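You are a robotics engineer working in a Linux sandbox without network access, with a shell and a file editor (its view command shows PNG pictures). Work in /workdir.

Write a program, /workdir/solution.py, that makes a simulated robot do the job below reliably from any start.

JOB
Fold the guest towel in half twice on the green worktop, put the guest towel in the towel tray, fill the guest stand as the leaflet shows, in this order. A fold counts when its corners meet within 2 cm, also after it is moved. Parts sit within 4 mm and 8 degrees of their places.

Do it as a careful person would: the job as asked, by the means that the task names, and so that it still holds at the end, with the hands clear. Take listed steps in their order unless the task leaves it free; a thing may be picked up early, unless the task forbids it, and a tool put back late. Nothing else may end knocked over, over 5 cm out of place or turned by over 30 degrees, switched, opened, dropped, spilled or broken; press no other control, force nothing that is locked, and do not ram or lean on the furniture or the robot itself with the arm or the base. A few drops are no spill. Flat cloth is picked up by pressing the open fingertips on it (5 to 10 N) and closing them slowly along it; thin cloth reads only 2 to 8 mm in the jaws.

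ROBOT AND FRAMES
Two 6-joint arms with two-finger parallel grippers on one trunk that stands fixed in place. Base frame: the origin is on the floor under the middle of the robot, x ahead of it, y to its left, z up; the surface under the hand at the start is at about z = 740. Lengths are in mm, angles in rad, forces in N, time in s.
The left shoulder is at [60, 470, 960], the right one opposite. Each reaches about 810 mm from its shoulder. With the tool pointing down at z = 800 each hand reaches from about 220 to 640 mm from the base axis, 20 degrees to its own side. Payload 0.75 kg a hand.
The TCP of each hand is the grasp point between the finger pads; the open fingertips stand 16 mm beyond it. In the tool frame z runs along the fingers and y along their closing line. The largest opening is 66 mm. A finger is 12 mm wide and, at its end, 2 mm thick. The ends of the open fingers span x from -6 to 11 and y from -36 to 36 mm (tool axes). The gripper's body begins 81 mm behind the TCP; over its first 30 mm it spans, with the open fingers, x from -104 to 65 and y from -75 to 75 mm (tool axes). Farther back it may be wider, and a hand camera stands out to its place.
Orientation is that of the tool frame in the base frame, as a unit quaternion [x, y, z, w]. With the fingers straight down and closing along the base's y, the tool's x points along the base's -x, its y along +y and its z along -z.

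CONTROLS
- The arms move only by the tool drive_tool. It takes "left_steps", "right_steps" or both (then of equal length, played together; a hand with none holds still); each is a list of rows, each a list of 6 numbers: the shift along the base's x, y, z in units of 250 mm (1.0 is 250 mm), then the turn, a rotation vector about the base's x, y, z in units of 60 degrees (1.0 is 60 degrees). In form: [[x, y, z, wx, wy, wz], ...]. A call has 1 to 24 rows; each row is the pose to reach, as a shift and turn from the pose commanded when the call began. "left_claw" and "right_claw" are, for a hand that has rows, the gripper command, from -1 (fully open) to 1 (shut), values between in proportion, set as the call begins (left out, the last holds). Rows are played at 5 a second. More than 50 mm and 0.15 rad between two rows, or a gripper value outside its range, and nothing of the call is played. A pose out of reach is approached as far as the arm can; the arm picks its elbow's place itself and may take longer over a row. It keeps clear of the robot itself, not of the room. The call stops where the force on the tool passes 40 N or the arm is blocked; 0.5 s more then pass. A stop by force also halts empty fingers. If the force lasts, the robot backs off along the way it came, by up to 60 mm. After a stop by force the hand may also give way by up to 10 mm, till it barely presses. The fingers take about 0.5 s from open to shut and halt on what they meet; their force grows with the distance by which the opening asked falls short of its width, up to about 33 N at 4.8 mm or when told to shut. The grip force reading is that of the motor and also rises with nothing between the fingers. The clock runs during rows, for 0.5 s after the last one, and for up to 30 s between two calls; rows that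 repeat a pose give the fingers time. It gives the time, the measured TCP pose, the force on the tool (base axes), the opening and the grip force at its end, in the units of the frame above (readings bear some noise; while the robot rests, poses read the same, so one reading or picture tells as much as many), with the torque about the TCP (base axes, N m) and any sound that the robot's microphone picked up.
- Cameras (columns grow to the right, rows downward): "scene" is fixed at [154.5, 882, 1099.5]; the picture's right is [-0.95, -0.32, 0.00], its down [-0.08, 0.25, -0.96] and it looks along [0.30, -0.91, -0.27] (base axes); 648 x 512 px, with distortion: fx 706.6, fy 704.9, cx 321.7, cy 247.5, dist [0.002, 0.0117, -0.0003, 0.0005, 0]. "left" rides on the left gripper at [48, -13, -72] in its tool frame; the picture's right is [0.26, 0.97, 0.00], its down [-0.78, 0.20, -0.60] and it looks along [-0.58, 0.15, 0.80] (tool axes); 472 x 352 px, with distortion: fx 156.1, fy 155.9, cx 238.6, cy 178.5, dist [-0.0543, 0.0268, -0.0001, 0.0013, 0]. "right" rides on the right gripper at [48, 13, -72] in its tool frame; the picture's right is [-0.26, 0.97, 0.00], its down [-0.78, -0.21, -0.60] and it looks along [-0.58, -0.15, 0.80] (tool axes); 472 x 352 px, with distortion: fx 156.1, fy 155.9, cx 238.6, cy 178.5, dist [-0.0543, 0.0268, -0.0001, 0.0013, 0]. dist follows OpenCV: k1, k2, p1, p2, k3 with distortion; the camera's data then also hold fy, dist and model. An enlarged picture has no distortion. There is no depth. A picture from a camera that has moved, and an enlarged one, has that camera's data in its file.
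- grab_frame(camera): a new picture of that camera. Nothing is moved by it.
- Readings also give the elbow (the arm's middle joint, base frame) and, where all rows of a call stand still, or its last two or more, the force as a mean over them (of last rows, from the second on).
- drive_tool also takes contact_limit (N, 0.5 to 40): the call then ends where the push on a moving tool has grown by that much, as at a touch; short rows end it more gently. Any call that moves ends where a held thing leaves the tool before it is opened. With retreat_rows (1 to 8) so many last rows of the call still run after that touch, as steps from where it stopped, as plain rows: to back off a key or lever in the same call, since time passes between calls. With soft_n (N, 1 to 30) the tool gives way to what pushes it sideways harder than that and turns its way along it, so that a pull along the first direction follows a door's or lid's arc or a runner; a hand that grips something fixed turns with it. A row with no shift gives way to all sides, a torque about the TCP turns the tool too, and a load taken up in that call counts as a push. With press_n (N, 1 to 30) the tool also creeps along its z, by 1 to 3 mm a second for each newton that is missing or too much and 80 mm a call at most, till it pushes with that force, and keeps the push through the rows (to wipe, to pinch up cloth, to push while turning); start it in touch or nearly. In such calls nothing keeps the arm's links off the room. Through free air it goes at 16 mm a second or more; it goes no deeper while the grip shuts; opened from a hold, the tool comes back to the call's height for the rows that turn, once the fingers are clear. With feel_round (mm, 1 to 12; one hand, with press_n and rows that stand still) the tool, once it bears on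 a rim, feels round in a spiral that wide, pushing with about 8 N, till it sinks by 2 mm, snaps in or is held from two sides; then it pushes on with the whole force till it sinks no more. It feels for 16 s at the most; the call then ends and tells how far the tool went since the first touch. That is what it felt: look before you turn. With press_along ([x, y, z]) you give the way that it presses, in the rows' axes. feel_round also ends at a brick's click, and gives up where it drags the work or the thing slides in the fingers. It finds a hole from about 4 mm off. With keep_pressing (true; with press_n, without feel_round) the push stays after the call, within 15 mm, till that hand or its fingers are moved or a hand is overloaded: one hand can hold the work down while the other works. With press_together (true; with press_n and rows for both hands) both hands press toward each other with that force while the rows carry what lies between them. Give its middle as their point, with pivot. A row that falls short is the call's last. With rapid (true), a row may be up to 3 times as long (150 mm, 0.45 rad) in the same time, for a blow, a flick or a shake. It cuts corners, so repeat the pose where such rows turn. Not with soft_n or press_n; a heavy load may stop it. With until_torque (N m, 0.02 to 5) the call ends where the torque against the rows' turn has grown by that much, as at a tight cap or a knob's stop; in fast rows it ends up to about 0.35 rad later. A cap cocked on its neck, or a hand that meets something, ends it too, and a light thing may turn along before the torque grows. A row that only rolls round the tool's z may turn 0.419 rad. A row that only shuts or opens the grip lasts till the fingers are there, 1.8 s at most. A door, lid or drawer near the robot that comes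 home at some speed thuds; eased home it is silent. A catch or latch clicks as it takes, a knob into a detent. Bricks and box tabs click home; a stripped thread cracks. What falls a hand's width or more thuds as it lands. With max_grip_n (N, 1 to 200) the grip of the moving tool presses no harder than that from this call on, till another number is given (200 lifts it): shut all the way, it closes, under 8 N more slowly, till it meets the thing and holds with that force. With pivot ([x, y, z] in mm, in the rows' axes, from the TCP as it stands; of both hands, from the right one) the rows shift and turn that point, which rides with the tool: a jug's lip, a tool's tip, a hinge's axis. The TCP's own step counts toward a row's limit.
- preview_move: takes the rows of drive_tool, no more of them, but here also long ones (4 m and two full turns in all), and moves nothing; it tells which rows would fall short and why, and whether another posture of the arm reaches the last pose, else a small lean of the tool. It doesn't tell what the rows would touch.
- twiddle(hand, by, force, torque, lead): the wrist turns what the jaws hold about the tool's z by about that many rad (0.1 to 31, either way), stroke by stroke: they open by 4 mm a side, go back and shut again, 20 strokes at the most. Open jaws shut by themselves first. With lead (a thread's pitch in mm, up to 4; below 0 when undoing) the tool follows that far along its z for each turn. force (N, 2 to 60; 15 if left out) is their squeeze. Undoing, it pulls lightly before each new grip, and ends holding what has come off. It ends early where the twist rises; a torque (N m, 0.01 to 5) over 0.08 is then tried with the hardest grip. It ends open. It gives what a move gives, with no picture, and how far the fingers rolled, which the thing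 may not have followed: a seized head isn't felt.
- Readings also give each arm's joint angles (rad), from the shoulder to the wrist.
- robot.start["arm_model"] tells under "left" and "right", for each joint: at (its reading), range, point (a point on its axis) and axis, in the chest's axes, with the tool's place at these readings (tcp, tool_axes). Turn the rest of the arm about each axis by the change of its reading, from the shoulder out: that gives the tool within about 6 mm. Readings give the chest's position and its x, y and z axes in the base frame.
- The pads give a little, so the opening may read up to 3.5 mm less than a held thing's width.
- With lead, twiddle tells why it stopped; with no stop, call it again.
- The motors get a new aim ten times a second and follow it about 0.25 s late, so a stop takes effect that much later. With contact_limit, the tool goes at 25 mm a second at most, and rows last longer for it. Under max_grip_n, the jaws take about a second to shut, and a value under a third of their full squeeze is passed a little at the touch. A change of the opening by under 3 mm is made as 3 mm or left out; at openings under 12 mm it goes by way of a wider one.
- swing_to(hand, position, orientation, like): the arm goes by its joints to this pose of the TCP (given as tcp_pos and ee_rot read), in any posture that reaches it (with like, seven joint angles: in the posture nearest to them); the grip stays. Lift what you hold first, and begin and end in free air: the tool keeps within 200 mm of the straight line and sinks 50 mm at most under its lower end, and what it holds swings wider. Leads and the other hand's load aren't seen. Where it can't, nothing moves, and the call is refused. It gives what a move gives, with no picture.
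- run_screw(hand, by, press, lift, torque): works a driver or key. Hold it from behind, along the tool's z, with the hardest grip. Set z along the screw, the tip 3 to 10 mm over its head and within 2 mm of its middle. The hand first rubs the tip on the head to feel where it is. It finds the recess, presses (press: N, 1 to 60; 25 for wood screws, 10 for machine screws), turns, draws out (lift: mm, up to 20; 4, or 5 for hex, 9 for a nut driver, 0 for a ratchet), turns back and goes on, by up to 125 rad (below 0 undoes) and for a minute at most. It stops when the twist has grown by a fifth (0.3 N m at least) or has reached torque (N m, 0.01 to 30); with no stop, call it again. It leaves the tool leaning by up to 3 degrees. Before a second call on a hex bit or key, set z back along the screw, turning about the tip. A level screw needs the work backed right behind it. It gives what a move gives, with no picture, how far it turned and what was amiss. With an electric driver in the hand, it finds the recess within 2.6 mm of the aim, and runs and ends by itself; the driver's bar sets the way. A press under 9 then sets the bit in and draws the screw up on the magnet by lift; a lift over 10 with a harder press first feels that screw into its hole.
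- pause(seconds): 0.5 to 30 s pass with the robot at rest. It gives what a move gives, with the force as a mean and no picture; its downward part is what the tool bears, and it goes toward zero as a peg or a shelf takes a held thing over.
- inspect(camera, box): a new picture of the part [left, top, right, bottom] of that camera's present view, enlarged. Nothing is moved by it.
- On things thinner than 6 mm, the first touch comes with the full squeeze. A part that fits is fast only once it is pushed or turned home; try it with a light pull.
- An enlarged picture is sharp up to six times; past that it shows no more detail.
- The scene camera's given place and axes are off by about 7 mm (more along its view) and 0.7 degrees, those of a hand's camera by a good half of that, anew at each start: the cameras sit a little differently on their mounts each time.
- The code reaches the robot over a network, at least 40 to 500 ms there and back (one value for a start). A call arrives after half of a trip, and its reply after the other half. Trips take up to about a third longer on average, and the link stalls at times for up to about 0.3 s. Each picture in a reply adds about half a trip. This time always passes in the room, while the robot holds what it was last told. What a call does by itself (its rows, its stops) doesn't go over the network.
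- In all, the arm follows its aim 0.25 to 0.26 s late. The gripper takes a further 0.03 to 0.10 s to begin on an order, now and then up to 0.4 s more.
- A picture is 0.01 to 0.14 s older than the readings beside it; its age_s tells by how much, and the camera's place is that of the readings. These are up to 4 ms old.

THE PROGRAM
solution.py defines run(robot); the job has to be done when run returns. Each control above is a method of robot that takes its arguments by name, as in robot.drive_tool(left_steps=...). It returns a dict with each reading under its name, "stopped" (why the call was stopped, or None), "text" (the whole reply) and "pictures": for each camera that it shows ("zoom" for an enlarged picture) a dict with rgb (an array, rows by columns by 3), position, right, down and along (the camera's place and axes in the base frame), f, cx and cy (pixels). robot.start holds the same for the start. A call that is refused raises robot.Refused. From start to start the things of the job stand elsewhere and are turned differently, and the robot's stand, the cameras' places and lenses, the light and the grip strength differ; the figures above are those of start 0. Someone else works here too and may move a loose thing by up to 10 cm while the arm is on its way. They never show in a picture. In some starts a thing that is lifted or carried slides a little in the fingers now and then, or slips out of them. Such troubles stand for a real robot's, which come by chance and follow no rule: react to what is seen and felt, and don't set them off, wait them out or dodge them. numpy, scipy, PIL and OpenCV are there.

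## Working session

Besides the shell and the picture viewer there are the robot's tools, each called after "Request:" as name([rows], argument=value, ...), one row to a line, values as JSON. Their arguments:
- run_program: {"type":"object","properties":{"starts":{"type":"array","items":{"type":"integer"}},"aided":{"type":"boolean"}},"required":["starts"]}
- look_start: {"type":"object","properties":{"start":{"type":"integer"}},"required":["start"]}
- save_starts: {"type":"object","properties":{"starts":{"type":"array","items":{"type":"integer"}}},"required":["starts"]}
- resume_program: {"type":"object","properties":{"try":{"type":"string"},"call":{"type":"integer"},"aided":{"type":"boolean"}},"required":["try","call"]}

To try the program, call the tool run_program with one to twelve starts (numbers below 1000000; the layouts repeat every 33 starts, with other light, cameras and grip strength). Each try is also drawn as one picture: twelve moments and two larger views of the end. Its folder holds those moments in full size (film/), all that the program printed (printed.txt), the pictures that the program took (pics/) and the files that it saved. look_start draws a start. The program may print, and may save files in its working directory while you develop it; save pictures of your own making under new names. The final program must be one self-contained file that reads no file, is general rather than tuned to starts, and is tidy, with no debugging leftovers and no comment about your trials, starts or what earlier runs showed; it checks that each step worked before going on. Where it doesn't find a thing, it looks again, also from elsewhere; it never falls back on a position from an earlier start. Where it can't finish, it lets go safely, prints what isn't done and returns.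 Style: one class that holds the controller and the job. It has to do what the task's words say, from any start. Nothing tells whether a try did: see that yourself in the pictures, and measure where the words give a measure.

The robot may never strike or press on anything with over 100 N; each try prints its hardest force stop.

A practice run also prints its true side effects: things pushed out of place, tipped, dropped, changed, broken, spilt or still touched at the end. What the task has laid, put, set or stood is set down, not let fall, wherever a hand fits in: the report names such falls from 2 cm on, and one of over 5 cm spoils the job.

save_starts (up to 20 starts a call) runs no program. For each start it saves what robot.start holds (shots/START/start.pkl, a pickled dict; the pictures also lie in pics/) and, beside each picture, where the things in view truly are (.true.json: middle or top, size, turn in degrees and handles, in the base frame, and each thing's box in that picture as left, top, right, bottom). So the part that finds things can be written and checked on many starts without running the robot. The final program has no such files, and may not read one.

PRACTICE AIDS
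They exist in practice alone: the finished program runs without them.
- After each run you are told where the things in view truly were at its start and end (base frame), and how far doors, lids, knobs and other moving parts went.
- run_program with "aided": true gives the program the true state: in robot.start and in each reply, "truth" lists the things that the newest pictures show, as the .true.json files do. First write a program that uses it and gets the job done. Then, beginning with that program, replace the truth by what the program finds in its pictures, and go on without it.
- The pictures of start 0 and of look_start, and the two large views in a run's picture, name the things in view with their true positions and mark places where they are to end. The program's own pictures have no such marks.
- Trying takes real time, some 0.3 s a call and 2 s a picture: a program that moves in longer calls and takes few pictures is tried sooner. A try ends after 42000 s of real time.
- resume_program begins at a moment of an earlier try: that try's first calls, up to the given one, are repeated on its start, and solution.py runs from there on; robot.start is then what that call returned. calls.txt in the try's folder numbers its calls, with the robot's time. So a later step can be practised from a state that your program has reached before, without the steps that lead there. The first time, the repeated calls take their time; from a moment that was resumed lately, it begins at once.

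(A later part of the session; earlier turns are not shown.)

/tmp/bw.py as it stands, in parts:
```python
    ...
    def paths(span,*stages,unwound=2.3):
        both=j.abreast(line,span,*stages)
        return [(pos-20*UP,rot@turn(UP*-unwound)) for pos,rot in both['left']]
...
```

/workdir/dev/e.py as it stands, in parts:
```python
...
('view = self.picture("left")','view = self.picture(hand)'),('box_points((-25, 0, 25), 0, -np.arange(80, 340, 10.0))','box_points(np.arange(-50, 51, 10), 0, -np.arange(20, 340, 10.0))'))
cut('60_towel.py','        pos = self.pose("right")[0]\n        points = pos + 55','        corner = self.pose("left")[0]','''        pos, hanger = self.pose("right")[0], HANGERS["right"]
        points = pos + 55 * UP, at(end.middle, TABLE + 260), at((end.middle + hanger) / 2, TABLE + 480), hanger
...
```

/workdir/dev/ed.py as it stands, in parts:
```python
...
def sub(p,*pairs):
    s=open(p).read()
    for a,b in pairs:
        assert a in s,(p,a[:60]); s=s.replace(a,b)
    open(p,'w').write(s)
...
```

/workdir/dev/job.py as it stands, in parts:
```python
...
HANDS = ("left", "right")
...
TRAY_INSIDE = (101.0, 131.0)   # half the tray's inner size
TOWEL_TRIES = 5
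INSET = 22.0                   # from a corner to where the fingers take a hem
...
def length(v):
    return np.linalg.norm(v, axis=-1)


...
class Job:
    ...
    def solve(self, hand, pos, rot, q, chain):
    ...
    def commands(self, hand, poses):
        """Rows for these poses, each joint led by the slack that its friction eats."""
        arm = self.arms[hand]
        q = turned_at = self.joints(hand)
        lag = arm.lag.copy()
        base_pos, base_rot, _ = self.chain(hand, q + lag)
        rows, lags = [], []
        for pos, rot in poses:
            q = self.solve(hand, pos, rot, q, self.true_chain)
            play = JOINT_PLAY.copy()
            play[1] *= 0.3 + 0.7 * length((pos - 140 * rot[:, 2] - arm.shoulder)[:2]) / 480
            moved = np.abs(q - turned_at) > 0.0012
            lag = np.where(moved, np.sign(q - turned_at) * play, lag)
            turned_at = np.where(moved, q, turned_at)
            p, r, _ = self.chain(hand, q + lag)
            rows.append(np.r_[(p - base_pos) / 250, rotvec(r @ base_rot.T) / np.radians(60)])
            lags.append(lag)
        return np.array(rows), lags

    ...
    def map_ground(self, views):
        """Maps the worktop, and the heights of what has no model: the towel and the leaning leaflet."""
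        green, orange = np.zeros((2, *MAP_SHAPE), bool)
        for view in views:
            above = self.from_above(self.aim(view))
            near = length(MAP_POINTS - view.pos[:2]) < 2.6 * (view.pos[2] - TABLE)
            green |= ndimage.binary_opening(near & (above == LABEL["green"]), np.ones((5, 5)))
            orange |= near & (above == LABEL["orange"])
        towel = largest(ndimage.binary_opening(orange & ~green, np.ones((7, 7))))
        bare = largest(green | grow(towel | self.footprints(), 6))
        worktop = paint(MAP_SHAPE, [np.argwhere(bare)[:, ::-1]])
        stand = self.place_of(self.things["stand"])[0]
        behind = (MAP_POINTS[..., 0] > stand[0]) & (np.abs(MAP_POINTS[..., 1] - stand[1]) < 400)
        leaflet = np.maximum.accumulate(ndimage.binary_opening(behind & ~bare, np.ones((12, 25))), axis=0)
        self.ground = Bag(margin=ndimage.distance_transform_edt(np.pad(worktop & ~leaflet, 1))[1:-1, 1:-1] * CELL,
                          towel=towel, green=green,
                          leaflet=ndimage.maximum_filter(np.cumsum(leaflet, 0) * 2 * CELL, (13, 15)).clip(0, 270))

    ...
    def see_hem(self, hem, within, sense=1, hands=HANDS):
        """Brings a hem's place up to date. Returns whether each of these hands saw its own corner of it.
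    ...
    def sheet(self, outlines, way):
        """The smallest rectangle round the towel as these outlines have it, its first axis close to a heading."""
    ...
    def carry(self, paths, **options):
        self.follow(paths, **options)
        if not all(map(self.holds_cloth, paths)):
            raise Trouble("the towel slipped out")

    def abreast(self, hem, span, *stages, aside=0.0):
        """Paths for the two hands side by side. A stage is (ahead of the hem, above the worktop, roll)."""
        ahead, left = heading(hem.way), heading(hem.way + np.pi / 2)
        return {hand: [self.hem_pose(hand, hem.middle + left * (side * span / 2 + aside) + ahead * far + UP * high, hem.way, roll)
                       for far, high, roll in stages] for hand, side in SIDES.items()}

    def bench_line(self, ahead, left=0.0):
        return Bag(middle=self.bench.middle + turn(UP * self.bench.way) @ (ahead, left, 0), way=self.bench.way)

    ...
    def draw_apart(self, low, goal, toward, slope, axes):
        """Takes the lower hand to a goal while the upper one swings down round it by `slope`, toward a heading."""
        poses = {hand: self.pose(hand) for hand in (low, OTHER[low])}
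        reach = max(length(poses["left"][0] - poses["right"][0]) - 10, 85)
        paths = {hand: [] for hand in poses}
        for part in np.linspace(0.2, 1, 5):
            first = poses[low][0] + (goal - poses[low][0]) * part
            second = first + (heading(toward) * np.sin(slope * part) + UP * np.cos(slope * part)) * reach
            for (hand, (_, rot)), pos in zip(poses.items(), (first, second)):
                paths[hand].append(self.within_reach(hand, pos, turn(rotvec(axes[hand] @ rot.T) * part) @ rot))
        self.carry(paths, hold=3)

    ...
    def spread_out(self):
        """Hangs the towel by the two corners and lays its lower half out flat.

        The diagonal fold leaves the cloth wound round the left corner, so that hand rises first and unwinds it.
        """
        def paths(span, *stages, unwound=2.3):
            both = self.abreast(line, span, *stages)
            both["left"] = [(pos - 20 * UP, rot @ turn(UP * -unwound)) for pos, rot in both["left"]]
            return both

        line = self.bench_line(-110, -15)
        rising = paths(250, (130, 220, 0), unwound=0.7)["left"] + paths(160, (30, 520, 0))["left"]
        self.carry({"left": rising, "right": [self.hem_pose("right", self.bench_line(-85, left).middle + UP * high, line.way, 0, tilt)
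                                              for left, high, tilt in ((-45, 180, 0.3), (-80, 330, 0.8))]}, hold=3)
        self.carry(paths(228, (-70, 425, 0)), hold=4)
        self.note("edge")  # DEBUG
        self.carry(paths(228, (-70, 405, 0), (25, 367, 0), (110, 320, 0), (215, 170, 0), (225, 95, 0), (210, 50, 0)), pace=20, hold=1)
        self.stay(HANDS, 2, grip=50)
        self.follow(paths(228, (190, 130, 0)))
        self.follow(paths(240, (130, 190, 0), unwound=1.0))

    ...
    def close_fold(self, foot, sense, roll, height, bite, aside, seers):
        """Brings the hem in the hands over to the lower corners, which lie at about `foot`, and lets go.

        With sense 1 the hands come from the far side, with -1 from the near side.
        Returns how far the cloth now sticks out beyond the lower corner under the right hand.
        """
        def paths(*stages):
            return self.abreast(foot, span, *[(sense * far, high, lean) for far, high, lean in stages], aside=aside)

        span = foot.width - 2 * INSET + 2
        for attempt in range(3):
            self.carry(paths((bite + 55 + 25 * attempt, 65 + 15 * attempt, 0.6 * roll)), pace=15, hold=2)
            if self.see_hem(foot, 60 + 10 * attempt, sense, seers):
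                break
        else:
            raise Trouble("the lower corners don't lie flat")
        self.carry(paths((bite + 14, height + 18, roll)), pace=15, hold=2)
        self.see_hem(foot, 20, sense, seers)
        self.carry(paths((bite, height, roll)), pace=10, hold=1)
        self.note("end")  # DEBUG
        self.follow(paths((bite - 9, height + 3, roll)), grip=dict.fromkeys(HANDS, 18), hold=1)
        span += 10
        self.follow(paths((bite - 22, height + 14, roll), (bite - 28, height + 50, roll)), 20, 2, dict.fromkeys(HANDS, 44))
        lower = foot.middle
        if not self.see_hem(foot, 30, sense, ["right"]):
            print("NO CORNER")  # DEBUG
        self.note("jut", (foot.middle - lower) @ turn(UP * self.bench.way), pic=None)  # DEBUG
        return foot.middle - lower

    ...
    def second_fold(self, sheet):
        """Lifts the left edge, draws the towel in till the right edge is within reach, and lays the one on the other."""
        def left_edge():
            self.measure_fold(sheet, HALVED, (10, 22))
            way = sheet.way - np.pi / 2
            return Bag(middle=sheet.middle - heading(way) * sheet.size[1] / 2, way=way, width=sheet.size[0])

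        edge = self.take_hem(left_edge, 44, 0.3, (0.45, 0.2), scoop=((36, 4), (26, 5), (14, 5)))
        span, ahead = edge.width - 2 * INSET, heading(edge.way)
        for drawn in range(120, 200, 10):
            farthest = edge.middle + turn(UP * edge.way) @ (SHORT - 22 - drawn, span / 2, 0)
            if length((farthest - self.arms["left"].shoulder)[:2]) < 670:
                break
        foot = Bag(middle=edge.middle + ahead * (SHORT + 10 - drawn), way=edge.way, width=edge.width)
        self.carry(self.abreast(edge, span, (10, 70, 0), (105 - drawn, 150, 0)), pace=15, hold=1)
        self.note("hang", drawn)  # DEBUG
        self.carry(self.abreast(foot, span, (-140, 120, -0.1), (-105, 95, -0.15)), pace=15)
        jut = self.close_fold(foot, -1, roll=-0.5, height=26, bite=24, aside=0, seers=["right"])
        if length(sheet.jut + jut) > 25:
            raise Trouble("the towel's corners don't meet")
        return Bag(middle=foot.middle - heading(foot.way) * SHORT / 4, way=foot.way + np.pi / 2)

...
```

```bash
cd /workdir/dev; cp -r ../src ../src67; python3 - <<'E'
from ed import *
sub('10_motion',("""            q = self.solve(hand, pos, rot, q, self.true_chain)
""","""            q = self.solve(hand, pos, rot, q, self.true_chain)
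            q[5] = np.clip(q[5], *0.97 * arm.limits[5])
"""))
sub('60_towel',("""        reach = max(length(poses["left"][0] - poses["right"][0]) - 10, 85)
""","""        slack = 10 + 2 * max(sum(map(self.width, HANDS)) - 9, 0)
        reach = max(length(poses["left"][0] - poses["right"][0]) - slack, 85)
"""),
("""        def paths(span, *stages, unwound=2.3):
            both = self.abreast(line, span, *stages)
""","""        def paths(span, *stages, unwound=2.3, aside=0.0):
            both = self.abreast(line, span, *stages, aside=aside)
"""),
("""        rising = paths(250, (130, 220, 0), unwound=0.7)["left"] + paths(160, (30, 520, 0))["left"]
""","""        nearer = max(length((self.bench_line(-80, 65).middle - self.arms["left"].shoulder)[:2]) - 625, 0)
        rising = paths(250, (130, 220, 0), unwound=0.7)["left"] + paths(160, (30, 520, 0), aside=nearer)["left"]
"""),
("(-80, 330, 0.8))]}, hold=3)","(nearer - 80, 330, 0.8))]}, hold=3)"),
("self.carry(paths(228, (-70, 425, 0)), hold=4)","self.carry(paths(228, (-70, 425, 0), aside=nearer / 2), hold=4)"),
("""        if not self.see_hem(foot, 30, sense, ["right"]):
            print("NO CORNER")  # DEBUG
""","""        self.see_hem(foot, 30, sense, ["right"])
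"""),
("if length(sheet.jut + jut) > 25:","if length(jut) > 6.5 or length(sheet.jut + jut) > 10.5:"))
sub('00_head',("TOWEL_TRIES = 5","TOWEL_TRIES = 10"))
sub('30_survey',("""                          towel=towel, green=green,
                          leaflet=""","""                          towel=towel, leaflet="""))
E
cat ed.py; grep -n 'ground.green\|misses\|DEBUG' ../src/[0-5]*.py ../src/7*.py | cut -c1-200; cat ../src/20_vision.py
```

```text
import os
os.chdir('/workdir/src')
def sub(p,*pairs):
    s=open(p).read()
    for a,b in pairs:
        assert a in s,(p,a[:60]); s=s.replace(a,b)
    open(p,'w').write(s)
def cut(p,a,b,new):
    s=open(p).read(); i=s.index(a); k=s.index(b,i) if b else len(s); open(p,'w').write(s[:i]+new+s[k:])
../src/20_vision.py:207:            print("   either", len(self.robot.log), thing.name, thing.lying, "%.2f %.2f" % (other[0], found[0]), fmt(other[1]), fmt(found[1]))  # DEBUG
../src/20_vision.py:265:    def edge_misses(view, edges, pos, rot):
../src/20_vision.py:270:        misses = ((edges.pixels - project(view, points)) * edges.normals).sum(1) * scale
../src/20_vision.py:272:        return points, misses, slopes, np.hypot(0.35 * scale, 0.25)
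../src/20_vision.py:311:        view.fitted = found  # DEBUG
../src/20_vision.py:350:            points, misses, slopes, noise = self.edge_misses(view, edges, pos, rot)
../src/20_vision.py:354:            weights = min(1.0, (60 if thing.pockets else 14) / len(misses)) / noise ** 2
../src/20_vision.py:356:                close = 1 / (1 + ((misses - np.median(misses)) / noise / 2) ** 2) ** 2
../src/20_vision.py:357:                edges.fit, edges.misses = edges.share * (close > 0.25).mean(), misses
../src/20_vision.py:362:            pull += rows.T @ weights @ (misses + rows @ (state - prior))
../src/20_vision.py:396:                    points, misses, slopes, noise = self.edge_misses(inner, edges, pos, rot)
../src/20_vision.py:398:                    rows, misses = np.c_[slopes @ axes, swings, np.ones(len(misses))], misses - slip[4]
../src/20_vision.py:399:                    close = 1 / (1 + (misses / noise / scale) ** 2) ** 2
../src/20_vision.py:400:                    weighted = rows.T * close / noise ** 2 * min(1, 20 / max(len(misses), 1))
../src/20_vision.py:402:                    slip = slip + np.linalg.solve(weighted @ rows + np.diag(firmness), weighted @ misses - slip * firmness)
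../src/20_vision.py:406:        held.debug = (slip, len(edges.points), edges.share, score, edges.pixels, inner, cover)  # DEBUG
../src/40_cloth_vision.py:108:        self.note("back" if self.holds_cloth("left") else "hover", corners, pic=self.holds_cloth("left"))  # DEBUG
../src/50_parts.py:143:                   slip=np.zeros(5), misses=0)
../src/50_parts.py:146:            held.tilt, held.side, held.misses = held.tilt - held.yaw, 0, len(ASIDE)
../src/50_parts.py:186:        for attempt in range(self.held[hand].misses if seating else 0, len(ASIDE)):
../src/50_parts.py:200:            print("   sunk", lift_now().round(1))  # DEBUG
../src/50_parts.py:203:            self.held[hand].misses += 1
../src/50_parts.py:225:        print("   put", thing.name in view.seen, (seen_at - self.place_of(thing)[0]).round(1))  # DEBUG
../src/50_parts.py:262:            print("PLAN", self.state["clock"], thing.name, plan.hand, round(plan.merit, 1), plan.tilt.round(2), plan.goal.on if plan.goal else "UP", thing.lying)  # DEBUG
../src/50_parts.py:293:            if any(held.misses == len(ASIDE) for held in self.held.values()):
../src/70_job.py:13:        print("CYCLE {}", fmt(self.bench))  # DEBUG
../src/70_job.py:30:            print("FINAL", len(self.robot.log), [thing.name for thing in doubtful])  # DEBUG
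../src/70_job.py:54:                print("TROUBLE", len(self.robot.log), end=" ")  # DEBUG

    # ------------------------------------------------------------------ pictures

    def picture(self, camera, box=None):
        if box is None:
            return self.develop(camera, self.call("grab_frame", camera=camera)["pictures"][camera])
        return self.develop(camera, self.call("inspect", camera=camera, box=[int(v) for v in box])["pictures"]["zoom"])

    def develop(self, camera, picture):
        """A picture without distortion, its colours named, with what places its camera."""
        focal = np.array([picture["f"], picture.get("fy", picture["f"])])
        view = Bag(camera=camera, focal=focal, centre=np.array([picture["cx"], picture["cy"]]), jitter=np.zeros(6),
                   told_pos=np.array(picture["position"], float), seen=set(),
                   told_rot=turn(rotvec(np.array([picture[axis] for axis in ("right", "down", "along")]))))
        rgb = picture["rgb"].astype(np.float32)
        if "dist" in picture:
            matrix = np.array([[focal[0], 0, view.centre[0]], [0, focal[1], view.centre[1]], [0, 0, 1]])
            rgb = cv2.undistort(rgb, matrix, np.array(picture["dist"], float))
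        light = np.log(cv2.GaussianBlur(rgb, (0, 0), 0.8) + 3)
        tone = np.dstack([light[..., 0] - light[..., 1], light[..., 2] - light[..., 1], light.mean(2)])
        green = self.worktop_green(view, tone)
        view.tone = tone - green
        view.labels = self.name_colours(view.tone)
        red, mid, blue = np.exp(light - np.r_[green[0], 0, green[1]] - green[2]).astype(np.float32).transpose(2, 0, 1)
        view.mix = np.dstack([red - mid, blue - mid, (red + mid + blue) / 3])
        view.lever = np.zeros((6, len(self.estimate)))
        if camera in HANDS:
            view.joints = self.joints(camera)
            view.pivot, view.tool, jac = self.chain(camera, view.joints)
            view.told_pos += view.tool @ self.arms[camera].mount
            view.lever[:, CAMERA_SLOTS[camera]] = self.error_model(view.tool, jac)
        else:
            view.pivot = view.told_pos
            view.lever[:, CAMERA_SLOTS[camera]] = np.eye(6)
        return self.aim(view)

    def aim(self, view, estimate=None):
        error = view.lever @ (self.estimate if estimate is None else estimate) + view.jitter
        spin = turn(error[3:])
        view.rot, view.pos = view.told_rot @ spin.T, view.pivot + error[:3] + spin @ (view.told_pos - view.pivot)
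        return view

    def worktop_green(self, view, tone):
        """The worktop's tone in this picture. At first it is the commonest one in front of the robot."""
        if view.camera not in self.green:
            told = Bag(pos=view.told_pos, rot=view.told_rot, focal=view.focal, centre=view.centre)
            grid = np.stack(np.meshgrid(np.arange(300, 620, 12.0), np.arange(-400, 400, 12.0), TABLE), -1)[:, :, 0]
            tones = sample(tone, project(told, grid)).reshape(-1, 3)
            tones = tones[tones[:, 2] > 3.9]
            self.green[view.camera] = tones[(length(tones[:, None, :2] - tones[:, :2]) < 0.04).sum(1).argmax()]
        tones, green = tone[::3, ::3].reshape(-1, 3), self.green[view.camera]
        for reach in (0.7, 0.5, 0.5):
            alike = (np.abs(tones - green) < (0.05, 0.05, reach)).all(1)
            if alike.mean() > 0.04:
                green = np.median(tones[alike], 0)
        return green

    @staticmethod
    def name_colours(tone):
        hue = tone[..., :2]
        gaps = []
        for first, last in np.array(list(COLOURS.values()), np.float32):
            along = np.clip((hue - first) @ (last - first) / ((last - first) ** 2).sum(), 0, 1)
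            gaps.append(((hue - first - along[..., None] * (last - first)) ** 2).sum(-1))
        labels = np.argmin(gaps, 0).astype(np.uint8)
        limit = np.select([labels == LABEL["pale"], labels == LABEL["green"]], [-0.42, -0.95], -1.5)
        dark = tone[..., 2] < limit
        labels[dark] = LABEL["dark"]
        patches, _ = ndimage.label(cv2.morphologyEx(dark.astype(np.uint8), cv2.MORPH_OPEN, np.ones((4, 4))))
        rim = np.unique(np.r_[patches[1], patches[-2], patches[:, 1], patches[:, -2]])
        labels[grow(np.isin(patches, rim[rim > 0]), 1.5)] = LABEL["hidden"]
        return labels

    @staticmethod
    def from_above(view, z=TABLE):
        """The picture's colour labels on the map, as if all lay at height z."""
        ground = np.c_[view.rot[:, :2] * CELL, view.rot @ (at(MAP_CORNER, z) - view.pos)]
        seen = np.indices(MAP_SHAPE).transpose(1, 2, 0) @ ground[:, :2].T + ground[:, 2]
        pixels = seen[..., :2] / np.maximum(seen[..., 2:], 1e-3) * view.focal + view.centre
        return sample(view.labels, np.clip(pixels, -9, 9000), outside=LABEL["hidden"])

    def find_mount(self, hand, sightings):
        """Where the hand's camera really sits, from the fingertips' corners at several openings."""
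        rays, offsets = [], []
        for view, opening in sightings:
            rot, pos = view.told_rot @ view.tool, (view.told_pos - view.pivot) @ view.tool
            told = Bag(rot=rot, pos=pos, focal=view.focal, centre=view.centre)
            rows, columns = np.nonzero(grow(view.labels == LABEL["hidden"], 3) & (view.tone[..., 2] < -0.75))
            pixels = np.c_[columns, rows]
            for side in (-1, 1):
                corner = np.array([6.0, side * (opening / 2 + 0.3), TIP])
                outward = np.array([-0.6 * side, -0.8])
                near = pixels[length(pixels - project(told, corner)) < 0.11 * view.focal[0]]
                if len(near):
                    pixel = near[np.argmax(near @ outward)] + 0.5 * outward
                    ray = unit(np.r_[(pixel - view.centre) / view.focal, 1.0] @ rot)
                    rays.append(np.eye(3) - np.outer(ray, ray))
                    offsets.append(rays[-1] @ (corner - pos))
        shift, trust = np.zeros(3), np.ones(len(rays))
        for scale in (4, 2, 1, 0.7, 0.7):
            shift = np.linalg.solve(np.tensordot(trust, rays, 1) + 0.003 * np.eye(3), trust @ offsets)
            trust = 1 / (1 + (length(rays @ shift - offsets) / scale) ** 2) ** 2
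        self.arms[hand].mount += shift
        for view, _ in sightings:
            view.told_pos += view.tool @ shift
        return trust.sum() > 0.55 * 2 * len(sightings)

    # ------------------------------------------------------------------ finding things

    @staticmethod
    def set_shape(thing, lying):
        """Takes the thing to stand upright, or to lie on its side with its top toward its own y."""
        form = THINGS[thing.name]
        thing.lying, thing.turns, thing.pieces, thing.pinch = lying, lying or "turns" in form, form["pieces"], form.get("pinch")
        if lying:
            radius = thing.pieces[0][:, 0].max()
            thing.pieces = [(piece - UP * thing.pinch[0]) @ turn([np.pi / 2, 0, 0]) + UP * radius for piece in thing.pieces]
            thing.pinch = (radius + 1, 6)
        thing.size = np.abs(np.vstack(thing.pieces)).max(0) + 0.4

    def place_of(self, thing, estimate=None):
        x, y, yaw = (self.estimate if estimate is None else estimate)[thing.slots]
        return np.array([x, y, thing.base]), turn(UP * yaw)

    def assume(self, thing, place, doubt):
        self.estimate[thing.slots] = *place.pos[:2], place.yaw
        self.spread[thing.slots], self.spread[:, thing.slots] = 0, 0
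        self.spread[thing.slots, thing.slots] = np.square([doubt, doubt, doubt / 40])
        thing.base, thing.known = place.pos[2], True

    @staticmethod
    def lose(thing):
        """Notes that a thing has to be looked for, and that a tall one may have fallen over."""
        thing.known, thing.base, thing.upset = False, TABLE, thing.lying or thing.size[2] > 60

    def reseat(self):
        """Takes the parts in the stand to be where the stand has them."""
        for thing in self.things.values():
            if thing.seated:
                self.assume(thing, self.seat_of(thing), 1.5)

    def shows(self, view, thing):
        """Whether the picture has the thing's colours where it is thought to be."""
        pos, rot = self.place_of(thing)
        labels = view.labels[paint(view.labels.shape, [project(view, pos + piece @ rot.T) for piece in thing.pieces])]
        own, alike = (np.isin(labels, [LABEL[name] for name in names]).sum()
                      for names in (thing.colours, thing.colours + thing.trim + thing.blends + thing.load))
        return min(own / 0.2, alike / 0.65) >= (labels != LABEL["hidden"]).sum() - 20

    def match(self, view, above, thing, guess, yaws):
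        """Slides the thing's outline over the map near a guess. Returns its best score and place."""
        def worth(*values):
            table = np.full(len(LABEL), values[0], np.float32)
            for names, value in zip((thing.trim + thing.blends + thing.load, thing.colours, ["green"], ["hidden"]), values[1:]):
                table[[LABEL[name] for name in names]] = value
            return table

        best = (-1.0, None)
        for yaw in yaws:
            shadows = [to_cells(on_level(view, project(view, at(guess, thing.base) + piece @ turn(UP * yaw).T), TABLE))
                       for piece in thing.pieces]
            low = np.vstack(shadows).min(0).astype(int) - 6
            size = np.vstack(shadows).max(0).astype(int) + 7 - low
            if size.max() > 260:
                break
            inside = paint(size, [(shadow - low)[:, ::-1] for shadow in shadows])
            around = grow(inside, 5) & ~grow(inside, 1)
            slack = 8 + size.max() // 5
            window = sample(above, (np.indices(size + 2 * slack).T + low - slack)[..., ::-1], outside=LABEL["hidden"]).T
            scores = sum(cv2.matchTemplate(table[window], (mask * share / mask.sum()).astype(np.float32), cv2.TM_CCORR)
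                         for table, mask, share in ((worth(-0.3, 0.5, 1, -1, 0), inside, 0.65),
                                                    (worth(0, -0.1, -1, 1, 0), around, 0.35)))
            cell = np.array(np.unravel_index(scores.argmax(), scores.shape))
            if scores.max() > best[0]:
                shrink = 1 - (thing.base + thing.size[2] / 2 - TABLE) / (view.pos[2] - TABLE)
                best = (scores.max(), np.r_[guess[:2] + (cell - slack) * CELL * shrink, yaw])
        return best

    def spot(self, view, above, thing):
        """The best match of a thing among the patches of its colour."""
        mask = np.isin(above, [LABEL[name] for name in thing.colours]).astype(np.uint8)
        mask = cv2.morphologyEx(mask, cv2.MORPH_OPEN, np.ones((3, 3)))
        count, _, stats, middles = cv2.connectedComponentsWithStats(mask)
        points = np.vstack(thing.pieces)
        width, depth, height = np.ptp(points, axis=0)
        best = (-1.0, None)
        for area, middle in zip(stats[1:, 4] * CELL ** 2, from_cells(middles[1:, ::-1])):
            rise = (thing.base + height / 2 - TABLE) / (view.pos[2] - TABLE)
            slope = length(middle - view.pos[:2]) / (view.pos[2] - TABLE)
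            expected = (width * depth + width * height * slope) / (1 - rise) ** 2
            if rise > 0.7 or slope > 3.5 or not 0.15 < area / expected < 2.5:
                continue
            guess = middle + (view.pos[:2] - middle) * rise
            found = self.match(view, above, thing, guess, np.arange(-np.pi, np.pi * thing.lying, 0.2) if thing.turns else [0.0])
            if found[0] > 0.3:
                yaws = found[1][2] + np.arange(-0.12, 0.13, 0.04) if thing.turns else np.zeros(1)
                yaws = np.r_[yaws, yaws + np.pi] if thing.lying else yaws
                best = max(best, self.match(view, above, thing, found[1], yaws), key=lambda pair: pair[0])
        return best

    def spot_either_way(self, view, above, thing):
        """Spots a thing and, if it may have fallen over, tells whether it stands or lies."""
        found = self.spot(view, above, thing)
        if thing.upset:
            self.set_shape(thing, not thing.lying)
            other = self.spot(view, above, thing)
            print("   either", len(self.robot.log), thing.name, thing.lying, "%.2f %.2f" % (other[0], found[0]), fmt(other[1]), fmt(found[1]))  # DEBUG
            if other[0] > max(found[0] + 0.05 * thing.known, 0.66):
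                thing.known = False
                return other
            self.set_shape(thing, not thing.lying)
        return found

    def edges(self, view, thing, pos, rot, reach, cover, lenience=0.0):
        """Searches across the thing's outline for its edges in the picture.

        Returns the outline's points in the thing's frame, their normals in the picture, the pixels of their
        edges, which of them are rims of pockets, and the share of the visible outline that was found.
        """
        pieces = thing.pieces
        if thing.seated and thing.seat[0] == "stand":
            pieces = [np.c_[piece[:, :2], np.maximum(piece[:, 2], STAND_TOP - POCKET_FLOOR)] for piece in pieces]
        hulls = [project(view, pos + piece @ rot.T) for piece in pieces]
        points, normals, pocket = [], [], []
        for i, piece in enumerate(pieces + thing.pockets):
            pixels = project(view, pos + piece @ rot.T)
            order = cv2.convexHull(pixels.astype(np.float32), returnPoints=False)[:, 0]
            order = np.r_[order, order[0]]
            sides = np.diff(pixels[order], axis=0)
            way = np.r_[0, np.cumsum(length(sides) + 1e-9)]
            stops = np.linspace(0, way[-1], int(np.clip(way[-1] / 3, 12, 40 if i else 90)), endpoint=False)
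            local = np.stack([np.interp(stops, way, column) for column in piece[order].T], 1)
            outward = unit(sides[np.searchsorted(way, stops, "right") - 1] @ [[0, -1], [1, 0]])
            if i < len(hulls) > 1:
                beside = project(view, pos + local @ rot.T) + outward
                clear = ~sample(paint(view.labels.shape, hulls[:i] + hulls[i + 1:]).astype(np.uint8), beside[None])[0]\
                    .astype(bool)
                local, outward = local[clear], outward[clear]
            points.append(local), normals.append(outward), pocket.append(np.full(len(local), i >= len(hulls)))
        points, normals, pocket = np.vstack(points), np.vstack(normals), np.concatenate(pocket)
        pixels = project(view, pos + points @ rot.T)
        steps = np.arange(-reach - 3, reach + 3.1, 0.5)
        lines = pixels[:, None] + steps[:, None] * normals[:, None]
        mix, labels = sample(view.mix, lines, True), sample(view.labels, lines, outside=LABEL["hidden"])
        blocked = labels == LABEL["hidden"]
        if cover is not None:
            blocked |= sample(cover.astype(np.uint8), lines) > 0
        own = np.isin(labels, [LABEL[name] for name in thing.colours + thing.trim])
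        alike = own | np.isin(labels, [LABEL[name] for name in thing.blends])
        change = (mix[:, 8:-4] - mix[:, 4:-8]) / (mix[..., 2].mean(1) + 0.05)[:, None, None]
        strength = np.where(pocket[:, None], 0.6 * change[..., 2], length(change * [1, 1, 0.35]))
        free = ~(blocked[:, :-12] | blocked[:, 6:-6] | blocked[:, 12:])
        peaks = (strength == ndimage.maximum_filter1d(strength, 3, axis=1)) & alike[:, 1:-11] & free
        peaks[:, [0, -1]] = False
        worth = strength * peaks * np.where(own[:, 11:-1] == pocket[:, None], 1, lenience)
        best = (worth * (1 - 0.5 * (steps[6:-6] / reach) ** 2)).argmax(1).clip(1, len(steps) - 14)
        before, peak, after = (strength[np.arange(len(best)), best + k] for k in (-1, 0, 1))
        found = worth[np.arange(len(best)), best] > 0.045
        offset = steps[6:-6][best] + 0.25 * (after - before) / np.maximum(2 * peak - before - after, 1e-6)
        return Bag(points=points[found], normals=normals[found], pocket=pocket[found],
                   pixels=(pixels + offset[:, None] * normals)[found],
                   share=found.sum() / max(free[:, len(steps) // 2 - 6].sum(), 1))

    @staticmethod
    def edge_misses(view, edges, pos, rot):
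        """How far the edges lie outside the outline in mm, and how that falls as its points shift."""
        points = pos + edges.points @ rot.T
        seen = (points - view.pos) @ view.rot.T
        scale = np.maximum(seen[:, 2], 5.0) / view.focal[0]
        misses = ((edges.pixels - project(view, points)) * edges.normals).sum(1) * scale
        slopes = np.c_[edges.normals, -(edges.normals * seen[:, :2]).sum(1) / np.maximum(seen[:, 2], 5.0)] @ view.rot
        return points, misses, slopes, np.hypot(0.35 * scale, 0.25)

    def study(self, view, search=()):
        """Fits the things' outlines in a picture, and so corrects their places and the camera's."""
        self.reseat()
        above = self.from_above(self.aim(view))
        size = len(self.estimate)
        prior = np.r_[self.estimate, np.zeros(6)]
        spread = np.zeros((size + 6, size + 6))
        spread[:size, :size] = self.spread
        spread[size:, size:] = np.diag(np.square([.3, .3, .3, .001, .001, .001])) * (view.camera in HANDS or 0.01)
        if view.camera in HANDS:
            arm, joints = self.arms[view.camera], CAMERA_SLOTS[view.camera][:6]
            if arm.looked_from is not None:
                spread[joints, joints] += 0.003 ** 2 * min(length(view.joints - arm.looked_from), 1.5)
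            arm.looked_from = view.joints
        spotted = self.spot_all(view, above, search)
        for name, place in spotted.items():
            thing = self.things[name]
            if not thing.known:
                prior[thing.slots] = place
                spread[thing.slots], spread[:, thing.slots] = 0, 0
                spread[thing.slots, thing.slots] = 50 ** 2, 50 ** 2, 0.3 ** 2
            elif thing.turns:
                place[2] = prior[thing.slots[2]] + wrap(place[2] - prior[thing.slots[2]], np.pi * (1 + thing.lying))
        things = [thing for thing in self.things.values() if thing.name in spotted or thing.known]
        state, jumps = prior.copy(), {name: 20.0 for name in spotted}
        for stage, reach in enumerate((3.5, 3.0, 2.0, 1.5)):
            places = {thing.name: self.place_of(thing, state) for thing in things}
            if stage == 0:
                places.update({name: (at(p, self.things[name].base), turn(UP * p[2])) for name, p in spotted.items()})
            found = self.all_edges(view, [t for t in things if stage > 1 or t.name in spotted], places, reach)
            for k in range(6 if stage == 0 else 3):
                state, after = self.adjust(view, found, state, prior, spread, jumps, 0 if stage + k < 4 else 1)
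        self.estimate, self.spread = state[:size], after[:size, :size]
        for name, edges in found.items():
            if edges.fit > 0.5:
                self.things[name].known = True
                view.seen.add(name)
        view.fitted = found  # DEBUG
        return view

    def spot_all(self, view, above, names):
        spotted = {}
        busy = [held.thing.name for held in self.held.values()]
        matches = {name: self.spot_either_way(view, above, self.things[name]) for name in names
                   if name not in busy and not self.things[name].seated}
        for name, (score, place) in sorted(matches.items(), key=lambda item: -item[1][0]):
            thing = self.things[name]
            near = place is not None and length(place[:2] - self.estimate[thing.slots[:2]]) < (130 if thing.load else 45)
            needed = 0.5 if near else 0.75 if thing.known else 0.66
            if score > needed and all(length(place[:2] - other[:2]) > 22 for other in spotted.values()):
                spotted[name] = place
        return spotted

    def all_edges(self, view, things, places, reach):
        shadows = {name: [project(view, pos + piece @ rot.T) for piece in self.things[name].pieces]
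                   for name, (pos, rot) in places.items() if (pos - view.pos) @ view.rot[2] > 60}
        found = {}
        for thing in things:
            if thing.name in shadows:
                pos, rot = places[thing.name]
                cover = paint(view.labels.shape, [shadow for name in shadows for shadow in shadows[name]
                                                  if name not in (thing.name, "stand", "tray")])
                pixel = view.focal[0] / length(pos - view.pos)
                edges = self.edges(view, thing, pos, rot, np.ceil(reach * np.clip(1.6 * pixel, 1, 3)), cover)
                if len(edges.points) >= 8 and edges.share > 0.4:
                    found[thing.name] = edges
        return found

    def adjust(self, view, found, state, prior, spread, jumps, strict):
        """One Gauss-Newton step. A thing that disagrees with the rest is taken to have been moved."""
        size = len(self.estimate)
        spread, lever = spread.copy(), np.c_[view.lever, np.eye(6)]
        information, pull = np.zeros_like(spread), np.zeros(size + 6)
        for name, edges in found.items():
            thing = self.things[name]
            pos, rot = self.place_of(thing, state)
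            points, misses, slopes, noise = self.edge_misses(view, edges, pos, rot)
            rows = -np.c_[slopes, np.cross(points - view.pivot - lever[:3] @ state, slopes)] @ lever
            rows[:, thing.slots] = np.c_[slopes[:, :2], np.cross(points - pos, slopes)[:, 2] * thing.turns]
            swell = np.c_[edges.pocket, ~edges.pocket] * noise[:, None]
            weights = min(1.0, (60 if thing.pockets else 14) / len(misses)) / noise ** 2
            if strict:
                close = 1 / (1 + ((misses - np.median(misses)) / noise / 2) ** 2) ** 2
                edges.fit, edges.misses = edges.share * (close > 0.25).mean(), misses
                weights = weights * close
            weights = np.diag(weights) - (weights[:, None] * swell) @ np.linalg.solve(
                swell.T @ (weights[:, None] * swell) + np.eye(2) / 2, swell.T * weights)
            information += rows.T @ weights @ rows
            pull += rows.T @ weights @ (misses + rows @ (state - prior))
            spread[thing.slots, thing.slots] += jumps.setdefault(name, 2.0) ** 2 * np.array([1, 1, 4e-4])
        gain = np.linalg.inv(np.eye(size + 6) + information @ spread)
        force = gain @ pull
        for name in found:
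            jumps[name] = max(0.3 * jumps[name] ** 2 * length(force[self.things[name].slots] * [1, 1, 0.02]), 0.05)
        state = prior + spread @ force
        view.jitter = state[size:]
        self.aim(view, state[:size])
        after = spread @ gain
        return state, (after + after.T) / 2

    @staticmethod
    def held_pose(held, slip):
        """The part's pose in the tool frame, once it has slipped forward, sideways and up, and turned on the pads."""
        rot = turn([0, held.tilt + slip[3], 0]) @ np.diag([-1.0, 1.0, -1.0]) @ turn(UP * held.yaw)
        pinch = held.pinch + turn([0, held.tilt, 0]) @ (slip[:3] * [-1, 1, -1])
        return pinch - held.thing.pinch[0] * rot[:, 2], rot

    def fit_held(self, view, held):
        """Finds how the part sits between the fingers, and hides it in the picture."""
        inner = Bag(**{**vars(view), "pos": (view.told_pos - view.pivot) @ view.tool, "rot": view.told_rot @ view.tool})
        fingers = hand_shape(self.width(view.camera))[:FINGER_POINTS].reshape(2, -1, 3)
        cover = paint(view.labels.shape, [project(inner, finger[finger[:, 2] > -40]) for finger in fingers])
        if held.thing.colours == ["dark"]:
            inner.labels = np.where(view.labels == LABEL["hidden"], LABEL["dark"], view.labels).astype(np.uint8)
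        doubt, axes = np.array([0.8, 0.5, 2, 0.015, 0.25]), turn([0, held.tilt, 0]) * [-1, 1, -1]
        fits = []
        for slide, swing in box_points((0, -7, 7), (0, -0.2, 0.2, -0.45, 0.45), 0)[:, :2]:
            slip = held.slip + [0, 0, slide, swing, 0]
            for reach in (7, 4, 2):
                edges = self.edges(inner, held.thing, *self.held_pose(held, slip), reach, cover, 0.6)
                for scale in (reach, reach / 2):
                    pos, rot = self.held_pose(held, slip)
                    points, misses, slopes, noise = self.edge_misses(inner, edges, pos, rot)
                    swings = np.cross(points - pos - held.thing.pinch[0] * rot[:, 2], slopes)[:, 1]
                    rows, misses = np.c_[slopes @ axes, swings, np.ones(len(misses))], misses - slip[4]
                    close = 1 / (1 + (misses / noise / scale) ** 2) ** 2
                    weighted = rows.T * close / noise ** 2 * min(1, 20 / max(len(misses), 1))
                    firmness = 1 / (doubt ** 2 + 0.25 * slip ** 2)
                    slip = slip + np.linalg.solve(weighted @ rows + np.diag(firmness), weighted @ misses - slip * firmness)
            jump = length((slip - held.slip)[:4] * [1, 1, 1, 40])
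            fits.append((edges.share * np.sqrt(close).sum() / max(len(close), 12) - 0.005 * jump, slip, edges))
        score, slip, edges = max(fits, key=lambda fit: fit[0])
        held.debug = (slip, len(edges.points), edges.share, score, edges.pixels, inner, cover)  # DEBUG
        if score > (0.58 if held.thing.glossy else 0.25):
            held.slip = slip
            held.pos, held.rot = self.held_pose(held, slip)
        outline = [project(inner, held.pos + piece @ held.rot.T) for piece in held.thing.pieces]
        view.labels[grow(paint(view.labels.shape, outline), 2)] = LABEL["hidden"]

    def look(self, hand, search=()):
        view = self.picture(hand)
        if hand in self.held:
            self.fit_held(view, self.held[hand])
        return self.study(view, search)Traceback (most recent call last):
  File "<stdin>", line 2, in <module>
  File "/workdir/dev/ed.py", line 4, in sub
    s=open(p).read()
      ~~~~^^^
FileNotFoundError: [Errno 2] No such file or directory: '10_motion'
```

```bash
cd /workdir; cat src/50_parts.py
```

```text
    # ------------------------------------------------------------------ planning the parts' moves

    def place_now(self, thing):
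        support = next(iter(self.held), thing.seat[0] if thing.base > TABLE else None)
        return Bag(pos=self.place_of(thing)[0], yaw=self.estimate[thing.slots[2]], on=support)

    def seat_of(self, thing):
        support = self.things[thing.seat[0]]
        pos, rot = self.place_of(support)
        if support.turns and rot[0, 1] < 0:
            rot = rot @ turn(UP * np.pi)
        return Bag(pos=pos + rot @ thing.seat[1:], yaw=bearing(rot[:, 0]), on=support.name)

    @staticmethod
    def holding_pose(thing, pos, yaw, tilt):
        rot = tool_axes(yaw, tilt)
        return pos + UP * thing.pinch[0] + (thing.pinch[1] - TIP) * rot[:, 2], rot

    def grips(self, hand, thing, place, side, opening, tilts):
        """For each tilt, the merit and the yaw of the best way to hold the thing at this place."""
        outward = self.outward(hand, place.pos)
        turns = np.arange(-1.8, 1.81, 0.2)
        if thing.turns:
            turns = wrap(place.yaw + np.pi / 2 * (side + np.array([-1] if thing.lying else [-1, 1])) - outward)
        poses = [[self.holding_pose(thing, place.pos, outward + yaw, tilt) for yaw in turns] for tilt in tilts]
        pos, rot = (np.array([[pose[k] for pose in row] for row in poses]) for k in (0, 1))
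        able = (np.abs(turns) < 2.2) & self.reaches(hand, pos, rot) & self.reaches(hand, pos + 70 * UP, rot)
        able &= np.abs(self.wrist_bend(hand, pos, rot) - 1.1) < 0.9
        merit = np.full(able.shape, -np.inf)
        if able.any():
            gap = self.hand_clearance(pos[able], rot[able], opening, (thing.name, place.on))
            merit[able] = np.where(gap > 0, 12 * (1 - np.exp(-np.maximum(gap, 0) / 7)), gap - 20)
        end_on = (tilts < 0.2) * (thing.glossy and place.on is not None)
        merit -= 1.2 * np.abs(turns) ** 1.5 + (5 * np.abs(tilts - 0.35) + 12 * end_on)[:, None]
        return merit.max(1), outward + turns[merit.argmax(1)]

    def plan_move(self, thing, start, goal):
        """The best way for one hand to take the thing from one place to another. A merit under -10 rules it out."""
        best, held = Bag(merit=-np.inf), self.held.get(start.on)
        tilts = np.array([held.tilt + held.slip[3]]) if held else TILTS
        for hand in [start.on] if held else HANDS:
            if max(length(place.pos - self.arms[hand].shoulder) for place in (start, goal)) > 760:
                continue
            for side in [held.side] if held else (0, 2) if thing.lying else range(1 + thing.turns):
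                width = 2 * thing.size[side % 2]
                leaving, end_yaws = taking, yaws = self.grips(hand, thing, goal, side, min(width + 10, OPEN), tilts)
                if not held:
                    taking, yaws = self.grips(hand, thing, start, side, min(width + 20, OPEN), tilts)
                merit = np.minimum(taking, leaving) + 0.1 * (taking + leaving) - 2 * (side % 2)
                k = merit.argmax()
                if merit[k] > best.merit:
                    best = Bag(merit=merit[k], hand=hand, width=width, tilt=tilts[k], yaw=yaws[k], end_yaw=end_yaws[k],
                               side=side, start=start, goal=goal)
        return best

    def plan_righting(self, thing, start):
        """The best grip on a fallen part with the wrist toward its top, so that the hand can stand it up."""
        plans, width = [], 2 * thing.size[0]
        for hand in HANDS:
            for side, tilts in ((0, STEEP), (2, -STEEP)):
                merits, yaws = self.grips(hand, thing, start, side, min(width + 20, OPEN), tilts)
                plans += [Bag(merit=merit + 10 * (abs(tilt) - 0.5), hand=hand, width=width, tilt=tilt, yaw=yaw, side=side,
                              start=start, goal=None) for merit, yaw, tilt in zip(merits, yaws, tilts)]
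        return max(plans, key=lambda plan: plan.merit)

    def plan_detour(self, thing, allowed=None):
        """A move to a free spot, if it can be, one from which the thing gets to its seat in one more move."""
        start, seat = self.place_now(thing), self.seat_of(thing)
        if seat.on != "stand":
            vessel = self.seat_of(self.things[seat.on])
            seat.pos = vessel.pos + thing.seat[1:]
        spots = np.dstack([MAP_POINTS, np.full(MAP_SHAPE, TABLE + 8)])[::8, ::8]
        room = np.minimum(self.clearance(spots, [thing.name]), self.ground.margin[::8, ::8] + 15)
        room = np.minimum(room, ndimage.distance_transform_edt(~self.ground.towel[::8, ::8]) * 8 * CELL) - thing.size[1]
        near = {hand: length(spots[..., :2] - self.arms[hand].shoulder[:2]) for hand in HANDS}
        takers = [hand for hand in HANDS if length((start.pos - self.arms[hand].shoulder)[:2]) < 715]
        usable = (room > 22) & (self.ground.margin[::8, ::8] > 45) & (length(spots - start.pos) > 40)
        usable &= np.any([(near[hand] < 670) & (near[hand] > 210) for hand in takers], 0) & (length(spots[..., :2]) > 250)
        if allowed is not None:
            usable &= allowed(spots, thing)
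        cost = (0.5 * np.abs(np.minimum(room, 75) - 42) + 0.01 * length(spots - start.pos) + 40 * (near["left"] > 660)
                + 0.15 * np.maximum(np.minimum(*near.values()) - 580, 0) + 0.6 * np.maximum(40 - room, 0)
                + 0.4 * np.maximum(300 - spots[..., 0], 0))
        cost[~usable] = np.inf
        best = Bag(merit=-np.inf, worth=-np.inf)
        for _ in range(14):
            if not np.isfinite(cost.min()) or best.worth > 5 - 0.2 * cost.min():
                break
            index = np.unravel_index(cost.argmin(), cost.shape)
            for yaw in np.arange(0, 6.2, 0.7) if thing.lying else [seat.yaw]:
                spot = Bag(pos=at(spots[index], TABLE), yaw=yaw, on=None)
                plan = self.plan_move(thing, start, spot)
                if plan.merit > -10:
                    onward = self.plan_righting(thing, spot) if thing.lying else self.plan_move(thing, spot, seat)
                    plan.worth = min(plan.merit, max(onward.merit, -8 if allowed else -30)) - 0.2 * cost.min()
                    best = max(best, plan, key=lambda option: option.worth)
            cost[length(spots - spots[index]) < 45] = np.inf
        return best

    # ------------------------------------------------------------------ moving the parts

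    def find_again(self, hand, thing):
        """Looks at the thing from here, and from higher up if it has gone. Returns how far its top lay from its place."""
        def top():
            pos, rot = self.place_of(thing)
            return pos + rot @ thing.pieces[-1][-32:].mean(0)

        before = top()
        view = self.look(hand, THINGS)
        if thing.name not in view.seen and not (thing.known and self.shows(view, thing)):
            self.lose(thing)
            self.travel({hand: self.viewpoint(hand, before, 220)})
            self.look(hand, THINGS)
            raise Trouble(f"the {thing.name} wasn't where it had been")
        return length(top() - before)

    def pick(self, thing, plan):
        hand, opening = plan.hand, min(plan.width + 20, OPEN)

        def pose(lift):
            place = self.place_now(thing)
            yaw = plan.yaw + thing.turns * wrap(place.yaw - plan.start.yaw, np.pi)
            return self.holding_pose(thing, place.pos + UP * lift, yaw, plan.tilt)

        self.rest(*[other for other in HANDS if other != hand])
        self.travel({hand: pose(TABLE + 115 - thing.base - thing.pinch[0])}, grip={hand: opening}, max_grip_n=PART_GRIP)
        if plan.start.on is None and self.find_again(hand, thing) > 8:
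            raise Trouble(f"the {thing.name} has been moved")
        above = thing.size[2] - thing.pinch[0] + thing.pinch[1] + 14
        self.follow({hand: [pose(above)]}, hold=2)
        if plan.start.on is None and self.find_again(hand, thing) > 6:
            raise Trouble(f"the {thing.name} has been moved")
        self.settle({hand: pose(above - 4)}, 2.5, 2)
        self.follow({hand: [pose(4)]}, pace=12, hold=1)
        self.settle({hand: pose(0)}, 1.0, 3)
        self.stay([hand], 5, grip=0)
        if not -4.5 < self.width(hand) - plan.width < 3:
            raise Trouble(f"the fingers missed the {thing.name}")
        pos, rot = self.pose(hand)
        held = Bag(thing=thing, side=plan.side, tilt=np.arctan2(-rot[2, 0], -rot[2, 2]), yaw=np.pi / 2 * (1 - plan.side),
                   pinch=(self.place_of(thing)[0] + UP * thing.pinch[0] - pos) @ rot * [1, 0, 1], width=self.width(hand),
                   slip=np.zeros(5), misses=0)
        if plan.goal is None:
            self.set_shape(thing, lying=False)
            held.tilt, held.side, held.misses = held.tilt - held.yaw, 0, len(ASIDE)
        held.pos, held.rot = self.held_pose(held, held.slip)
        self.held[hand] = held
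        thing.known = thing.seated = False

    def carrying_pose(self, hand, place, yaw, lift):
        """The tool's pose that holds the part upright over a place, however it sits in the fingers."""
        held = self.held[hand]
        if held.thing.turns:
            yaw += wrap(place.yaw - held.yaw - yaw, np.pi)
        rot = tool_axes(yaw, held.tilt + held.slip[3])
        return place.pos + UP * lift - rot @ held.pos, rot

    def check_hold(self, hand):
        if abs(self.width(hand) - self.held[hand].width) > 8:
            raise Trouble(f"the {self.held[hand].thing.name} slipped out")

    def put(self, thing, plan):
        hand, seating, beyond = plan.hand, plan.goal.on is not None, thing.pinch[0]

        def place():
            return self.seat_of(thing) if seating else plan.goal

        def pose(lift, aside=0.0):
            pos, rot = self.carrying_pose(hand, place(), plan.end_yaw, lift)
            return pos + aside, rot

        def lift_now():
            pos, rot = self.pose(hand)
            return (pos + rot @ self.held[hand].pos - place().pos)[2]

        self.travel({hand: pose(TABLE + 108 - plan.goal.pos[2])}, pace=35)
        self.check_hold(hand)
        if seating and self.find_again(hand, self.things["stand"]) > 12:
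            raise Trouble("the stand has been moved")
        if not seating:
            self.look(hand, THINGS)
            if self.clearance(plan.goal.pos + 8 * UP) < thing.size[1] + 10:
                raise Trouble("the spot is no longer free")
        rim = self.things[plan.goal.on].size[2] - thing.seat[3] if seating else 0
        for attempt in range(self.held[hand].misses if seating else 0, len(ASIDE)):
            aside = heading(plan.end_yaw + 2.4 * attempt) * ASIDE[attempt]
            self.follow({hand: [pose(rim + 14)]}, pace=20, hold=2)
            self.check_hold(hand)
            self.look(hand)
            if abs(self.held[hand].tilt + self.held[hand].slip[3] - plan.tilt) > 0.1:
                raise Trouble(f"the {thing.name} has turned in the fingers")
            self.settle({hand: pose(rim + 6, aside)}, 1.5, 2, beyond)
            if seating:
                self.look(hand)
                self.settle({hand: pose(rim + 3, aside)}, 0.6, 4, beyond)
            self.follow({hand: [self.nudged(hand, *pose(max(rim - 7, 1), aside), beyond)]}, pace=3, hold=1)
            if not seating or lift_now() < rim - 3:
                self.stay([hand], 5 if seating else 3, press_n=5 if seating else 2, press_along=[0, 0, -1])
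            print("   sunk", lift_now().round(1))  # DEBUG
            if not seating or lift_now() < 0.37 * rim:
                return self.release(hand, place())
            self.held[hand].misses += 1
        raise Trouble(f"the {thing.name} doesn't go into its place")

    def release(self, hand, place):
        """Lets go, and looks whether the part sits where it should."""
        held = self.held.pop(hand)
        thing, (pos, rot) = held.thing, self.pose(hand)
        self.assume(thing, Bag(pos=at(pos + rot @ held.pos, place.pos[2]), yaw=bearing(rot @ held.rot[:, 0])), 2.0)
        thing.seated, thing.upset = place.on is not None, thing.lying
        self.stay([hand], 3, grip=min(held.width + 12, OPEN))
        self.move(hand, pos + UP * 10, at(pos, TABLE + 125), rot=rot, pace=20, hold=2)
        view = self.look(hand)
        if thing.seated and not self.sits(view, thing):
            self.follow({hand: [self.within_reach(hand, at(pos + 25 * rot[:, 0], TABLE + 160), rot)]}, hold=2)
            view = self.look(hand)
            if not self.sits(view, thing):
                self.unseat(view, thing)
                raise Trouble(f"the {thing.name} doesn't sit in its place")

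    def sits(self, view, thing):
        seen_at = self.place_of(thing)[0]
        self.reseat()
        print("   put", thing.name in view.seen, (seen_at - self.place_of(thing)[0]).round(1))  # DEBUG
        there = thing.name in view.seen or thing.seat[0] == "stand" and self.shows(view, thing)
        return there and length(seen_at - self.place_of(thing)[0]) < 3.5

    def unseat(self, view, thing):
        """Notes that the part sits crooked on its place, or has gone from it."""
        seat = self.seat_of(thing)
        self.assume(thing, Bag(pos=seat.pos + 4 * UP, yaw=seat.yaw), 1.0)
        thing.seated = False
        if not self.shows(view, thing):
            self.lose(thing)

    def back_off(self):
        """Takes the hands up after a mishap, with the part if it is still held."""
        for hand in HANDS:
            if hand in self.held and abs(self.width(hand) - self.held[hand].width) > 8:
                self.lose(self.held.pop(hand).thing)
            pos, rot = self.pose(hand)
            if hand not in self.held and self.width(hand) < OPEN - 4:
                self.stay([hand], 3, grip=min(self.width(hand) + 12, OPEN))
            if pos[2] < TABLE + 120:
                self.follow({hand: [self.within_reach(hand, at(pos, TABLE + 140), rot)]}, pace=20)
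        self.reseat()

    def bring(self, thing, done, choose):
        """Moves a part by the plans that `choose` gives until `done`, starting afresh after each mishap."""
        for _ in range(15):
            self.search(self.things["stand"])
            if not self.held:
                self.search(thing)
                if done() and not thing.lying:
                    return
            plan = self.plan_righting(thing, self.place_now(thing)) if thing.lying else choose()
            if thing.lying and (self.held or plan.merit < -5):
                plan = self.plan_detour(thing)
            if plan.merit < -10:
                raise Trouble(f"there is no way to move the {thing.name}")
            print("PLAN", self.state["clock"], thing.name, plan.hand, round(plan.merit, 1), plan.tilt.round(2), plan.goal.on if plan.goal else "UP", thing.lying)  # DEBUG
            try:
                if not self.held:
                    self.pick(thing, plan)
                if plan.goal:
                    self.put(thing, plan)
                    thing.moves += 1
            except Trouble as trouble:
                print("Trying again:", trouble)
                self.back_off()
        raise Trouble(f"the {thing.name} doesn't get to its place")

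    def make_room(self, thing):
        """Sets aside the neighbours that leave the fingers no room round a part."""
        def gap(other):
            return length((self.place_of(other)[0] - middle)[:2])

        def plan(other):
            return self.plan_detour(other, lambda spots, _: length(spots - middle) > 150)

        self.search(thing)
        middle = self.place_of(thing)[0]
        for other in sorted(map(self.things.get, PARTS), key=gap):
            if gap(other) > 130 or self.plan_detour(thing).merit > -10:
                return
            if other.known and not other.seated and plan(other).merit > -10:
                self.bring(other, lambda: gap(other) > 130, lambda: plan(other))

    def seat_part(self, thing):
        def choose():
            plan = self.plan_move(thing, self.place_now(thing), self.seat_of(thing))
            if any(held.misses == len(ASIDE) for held in self.held.values()):
                return self.plan_detour(thing)
            if plan.merit < (-10 if thing.moves or self.held else 0):
                detour = self.plan_detour(thing)
                return detour if detour.worth > plan.merit - 3 else plan
            return plan

        if not thing.seated:
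            thing.moves = 0
            self.make_room(thing)
            self.bring(thing, lambda: thing.seated, choose)
```

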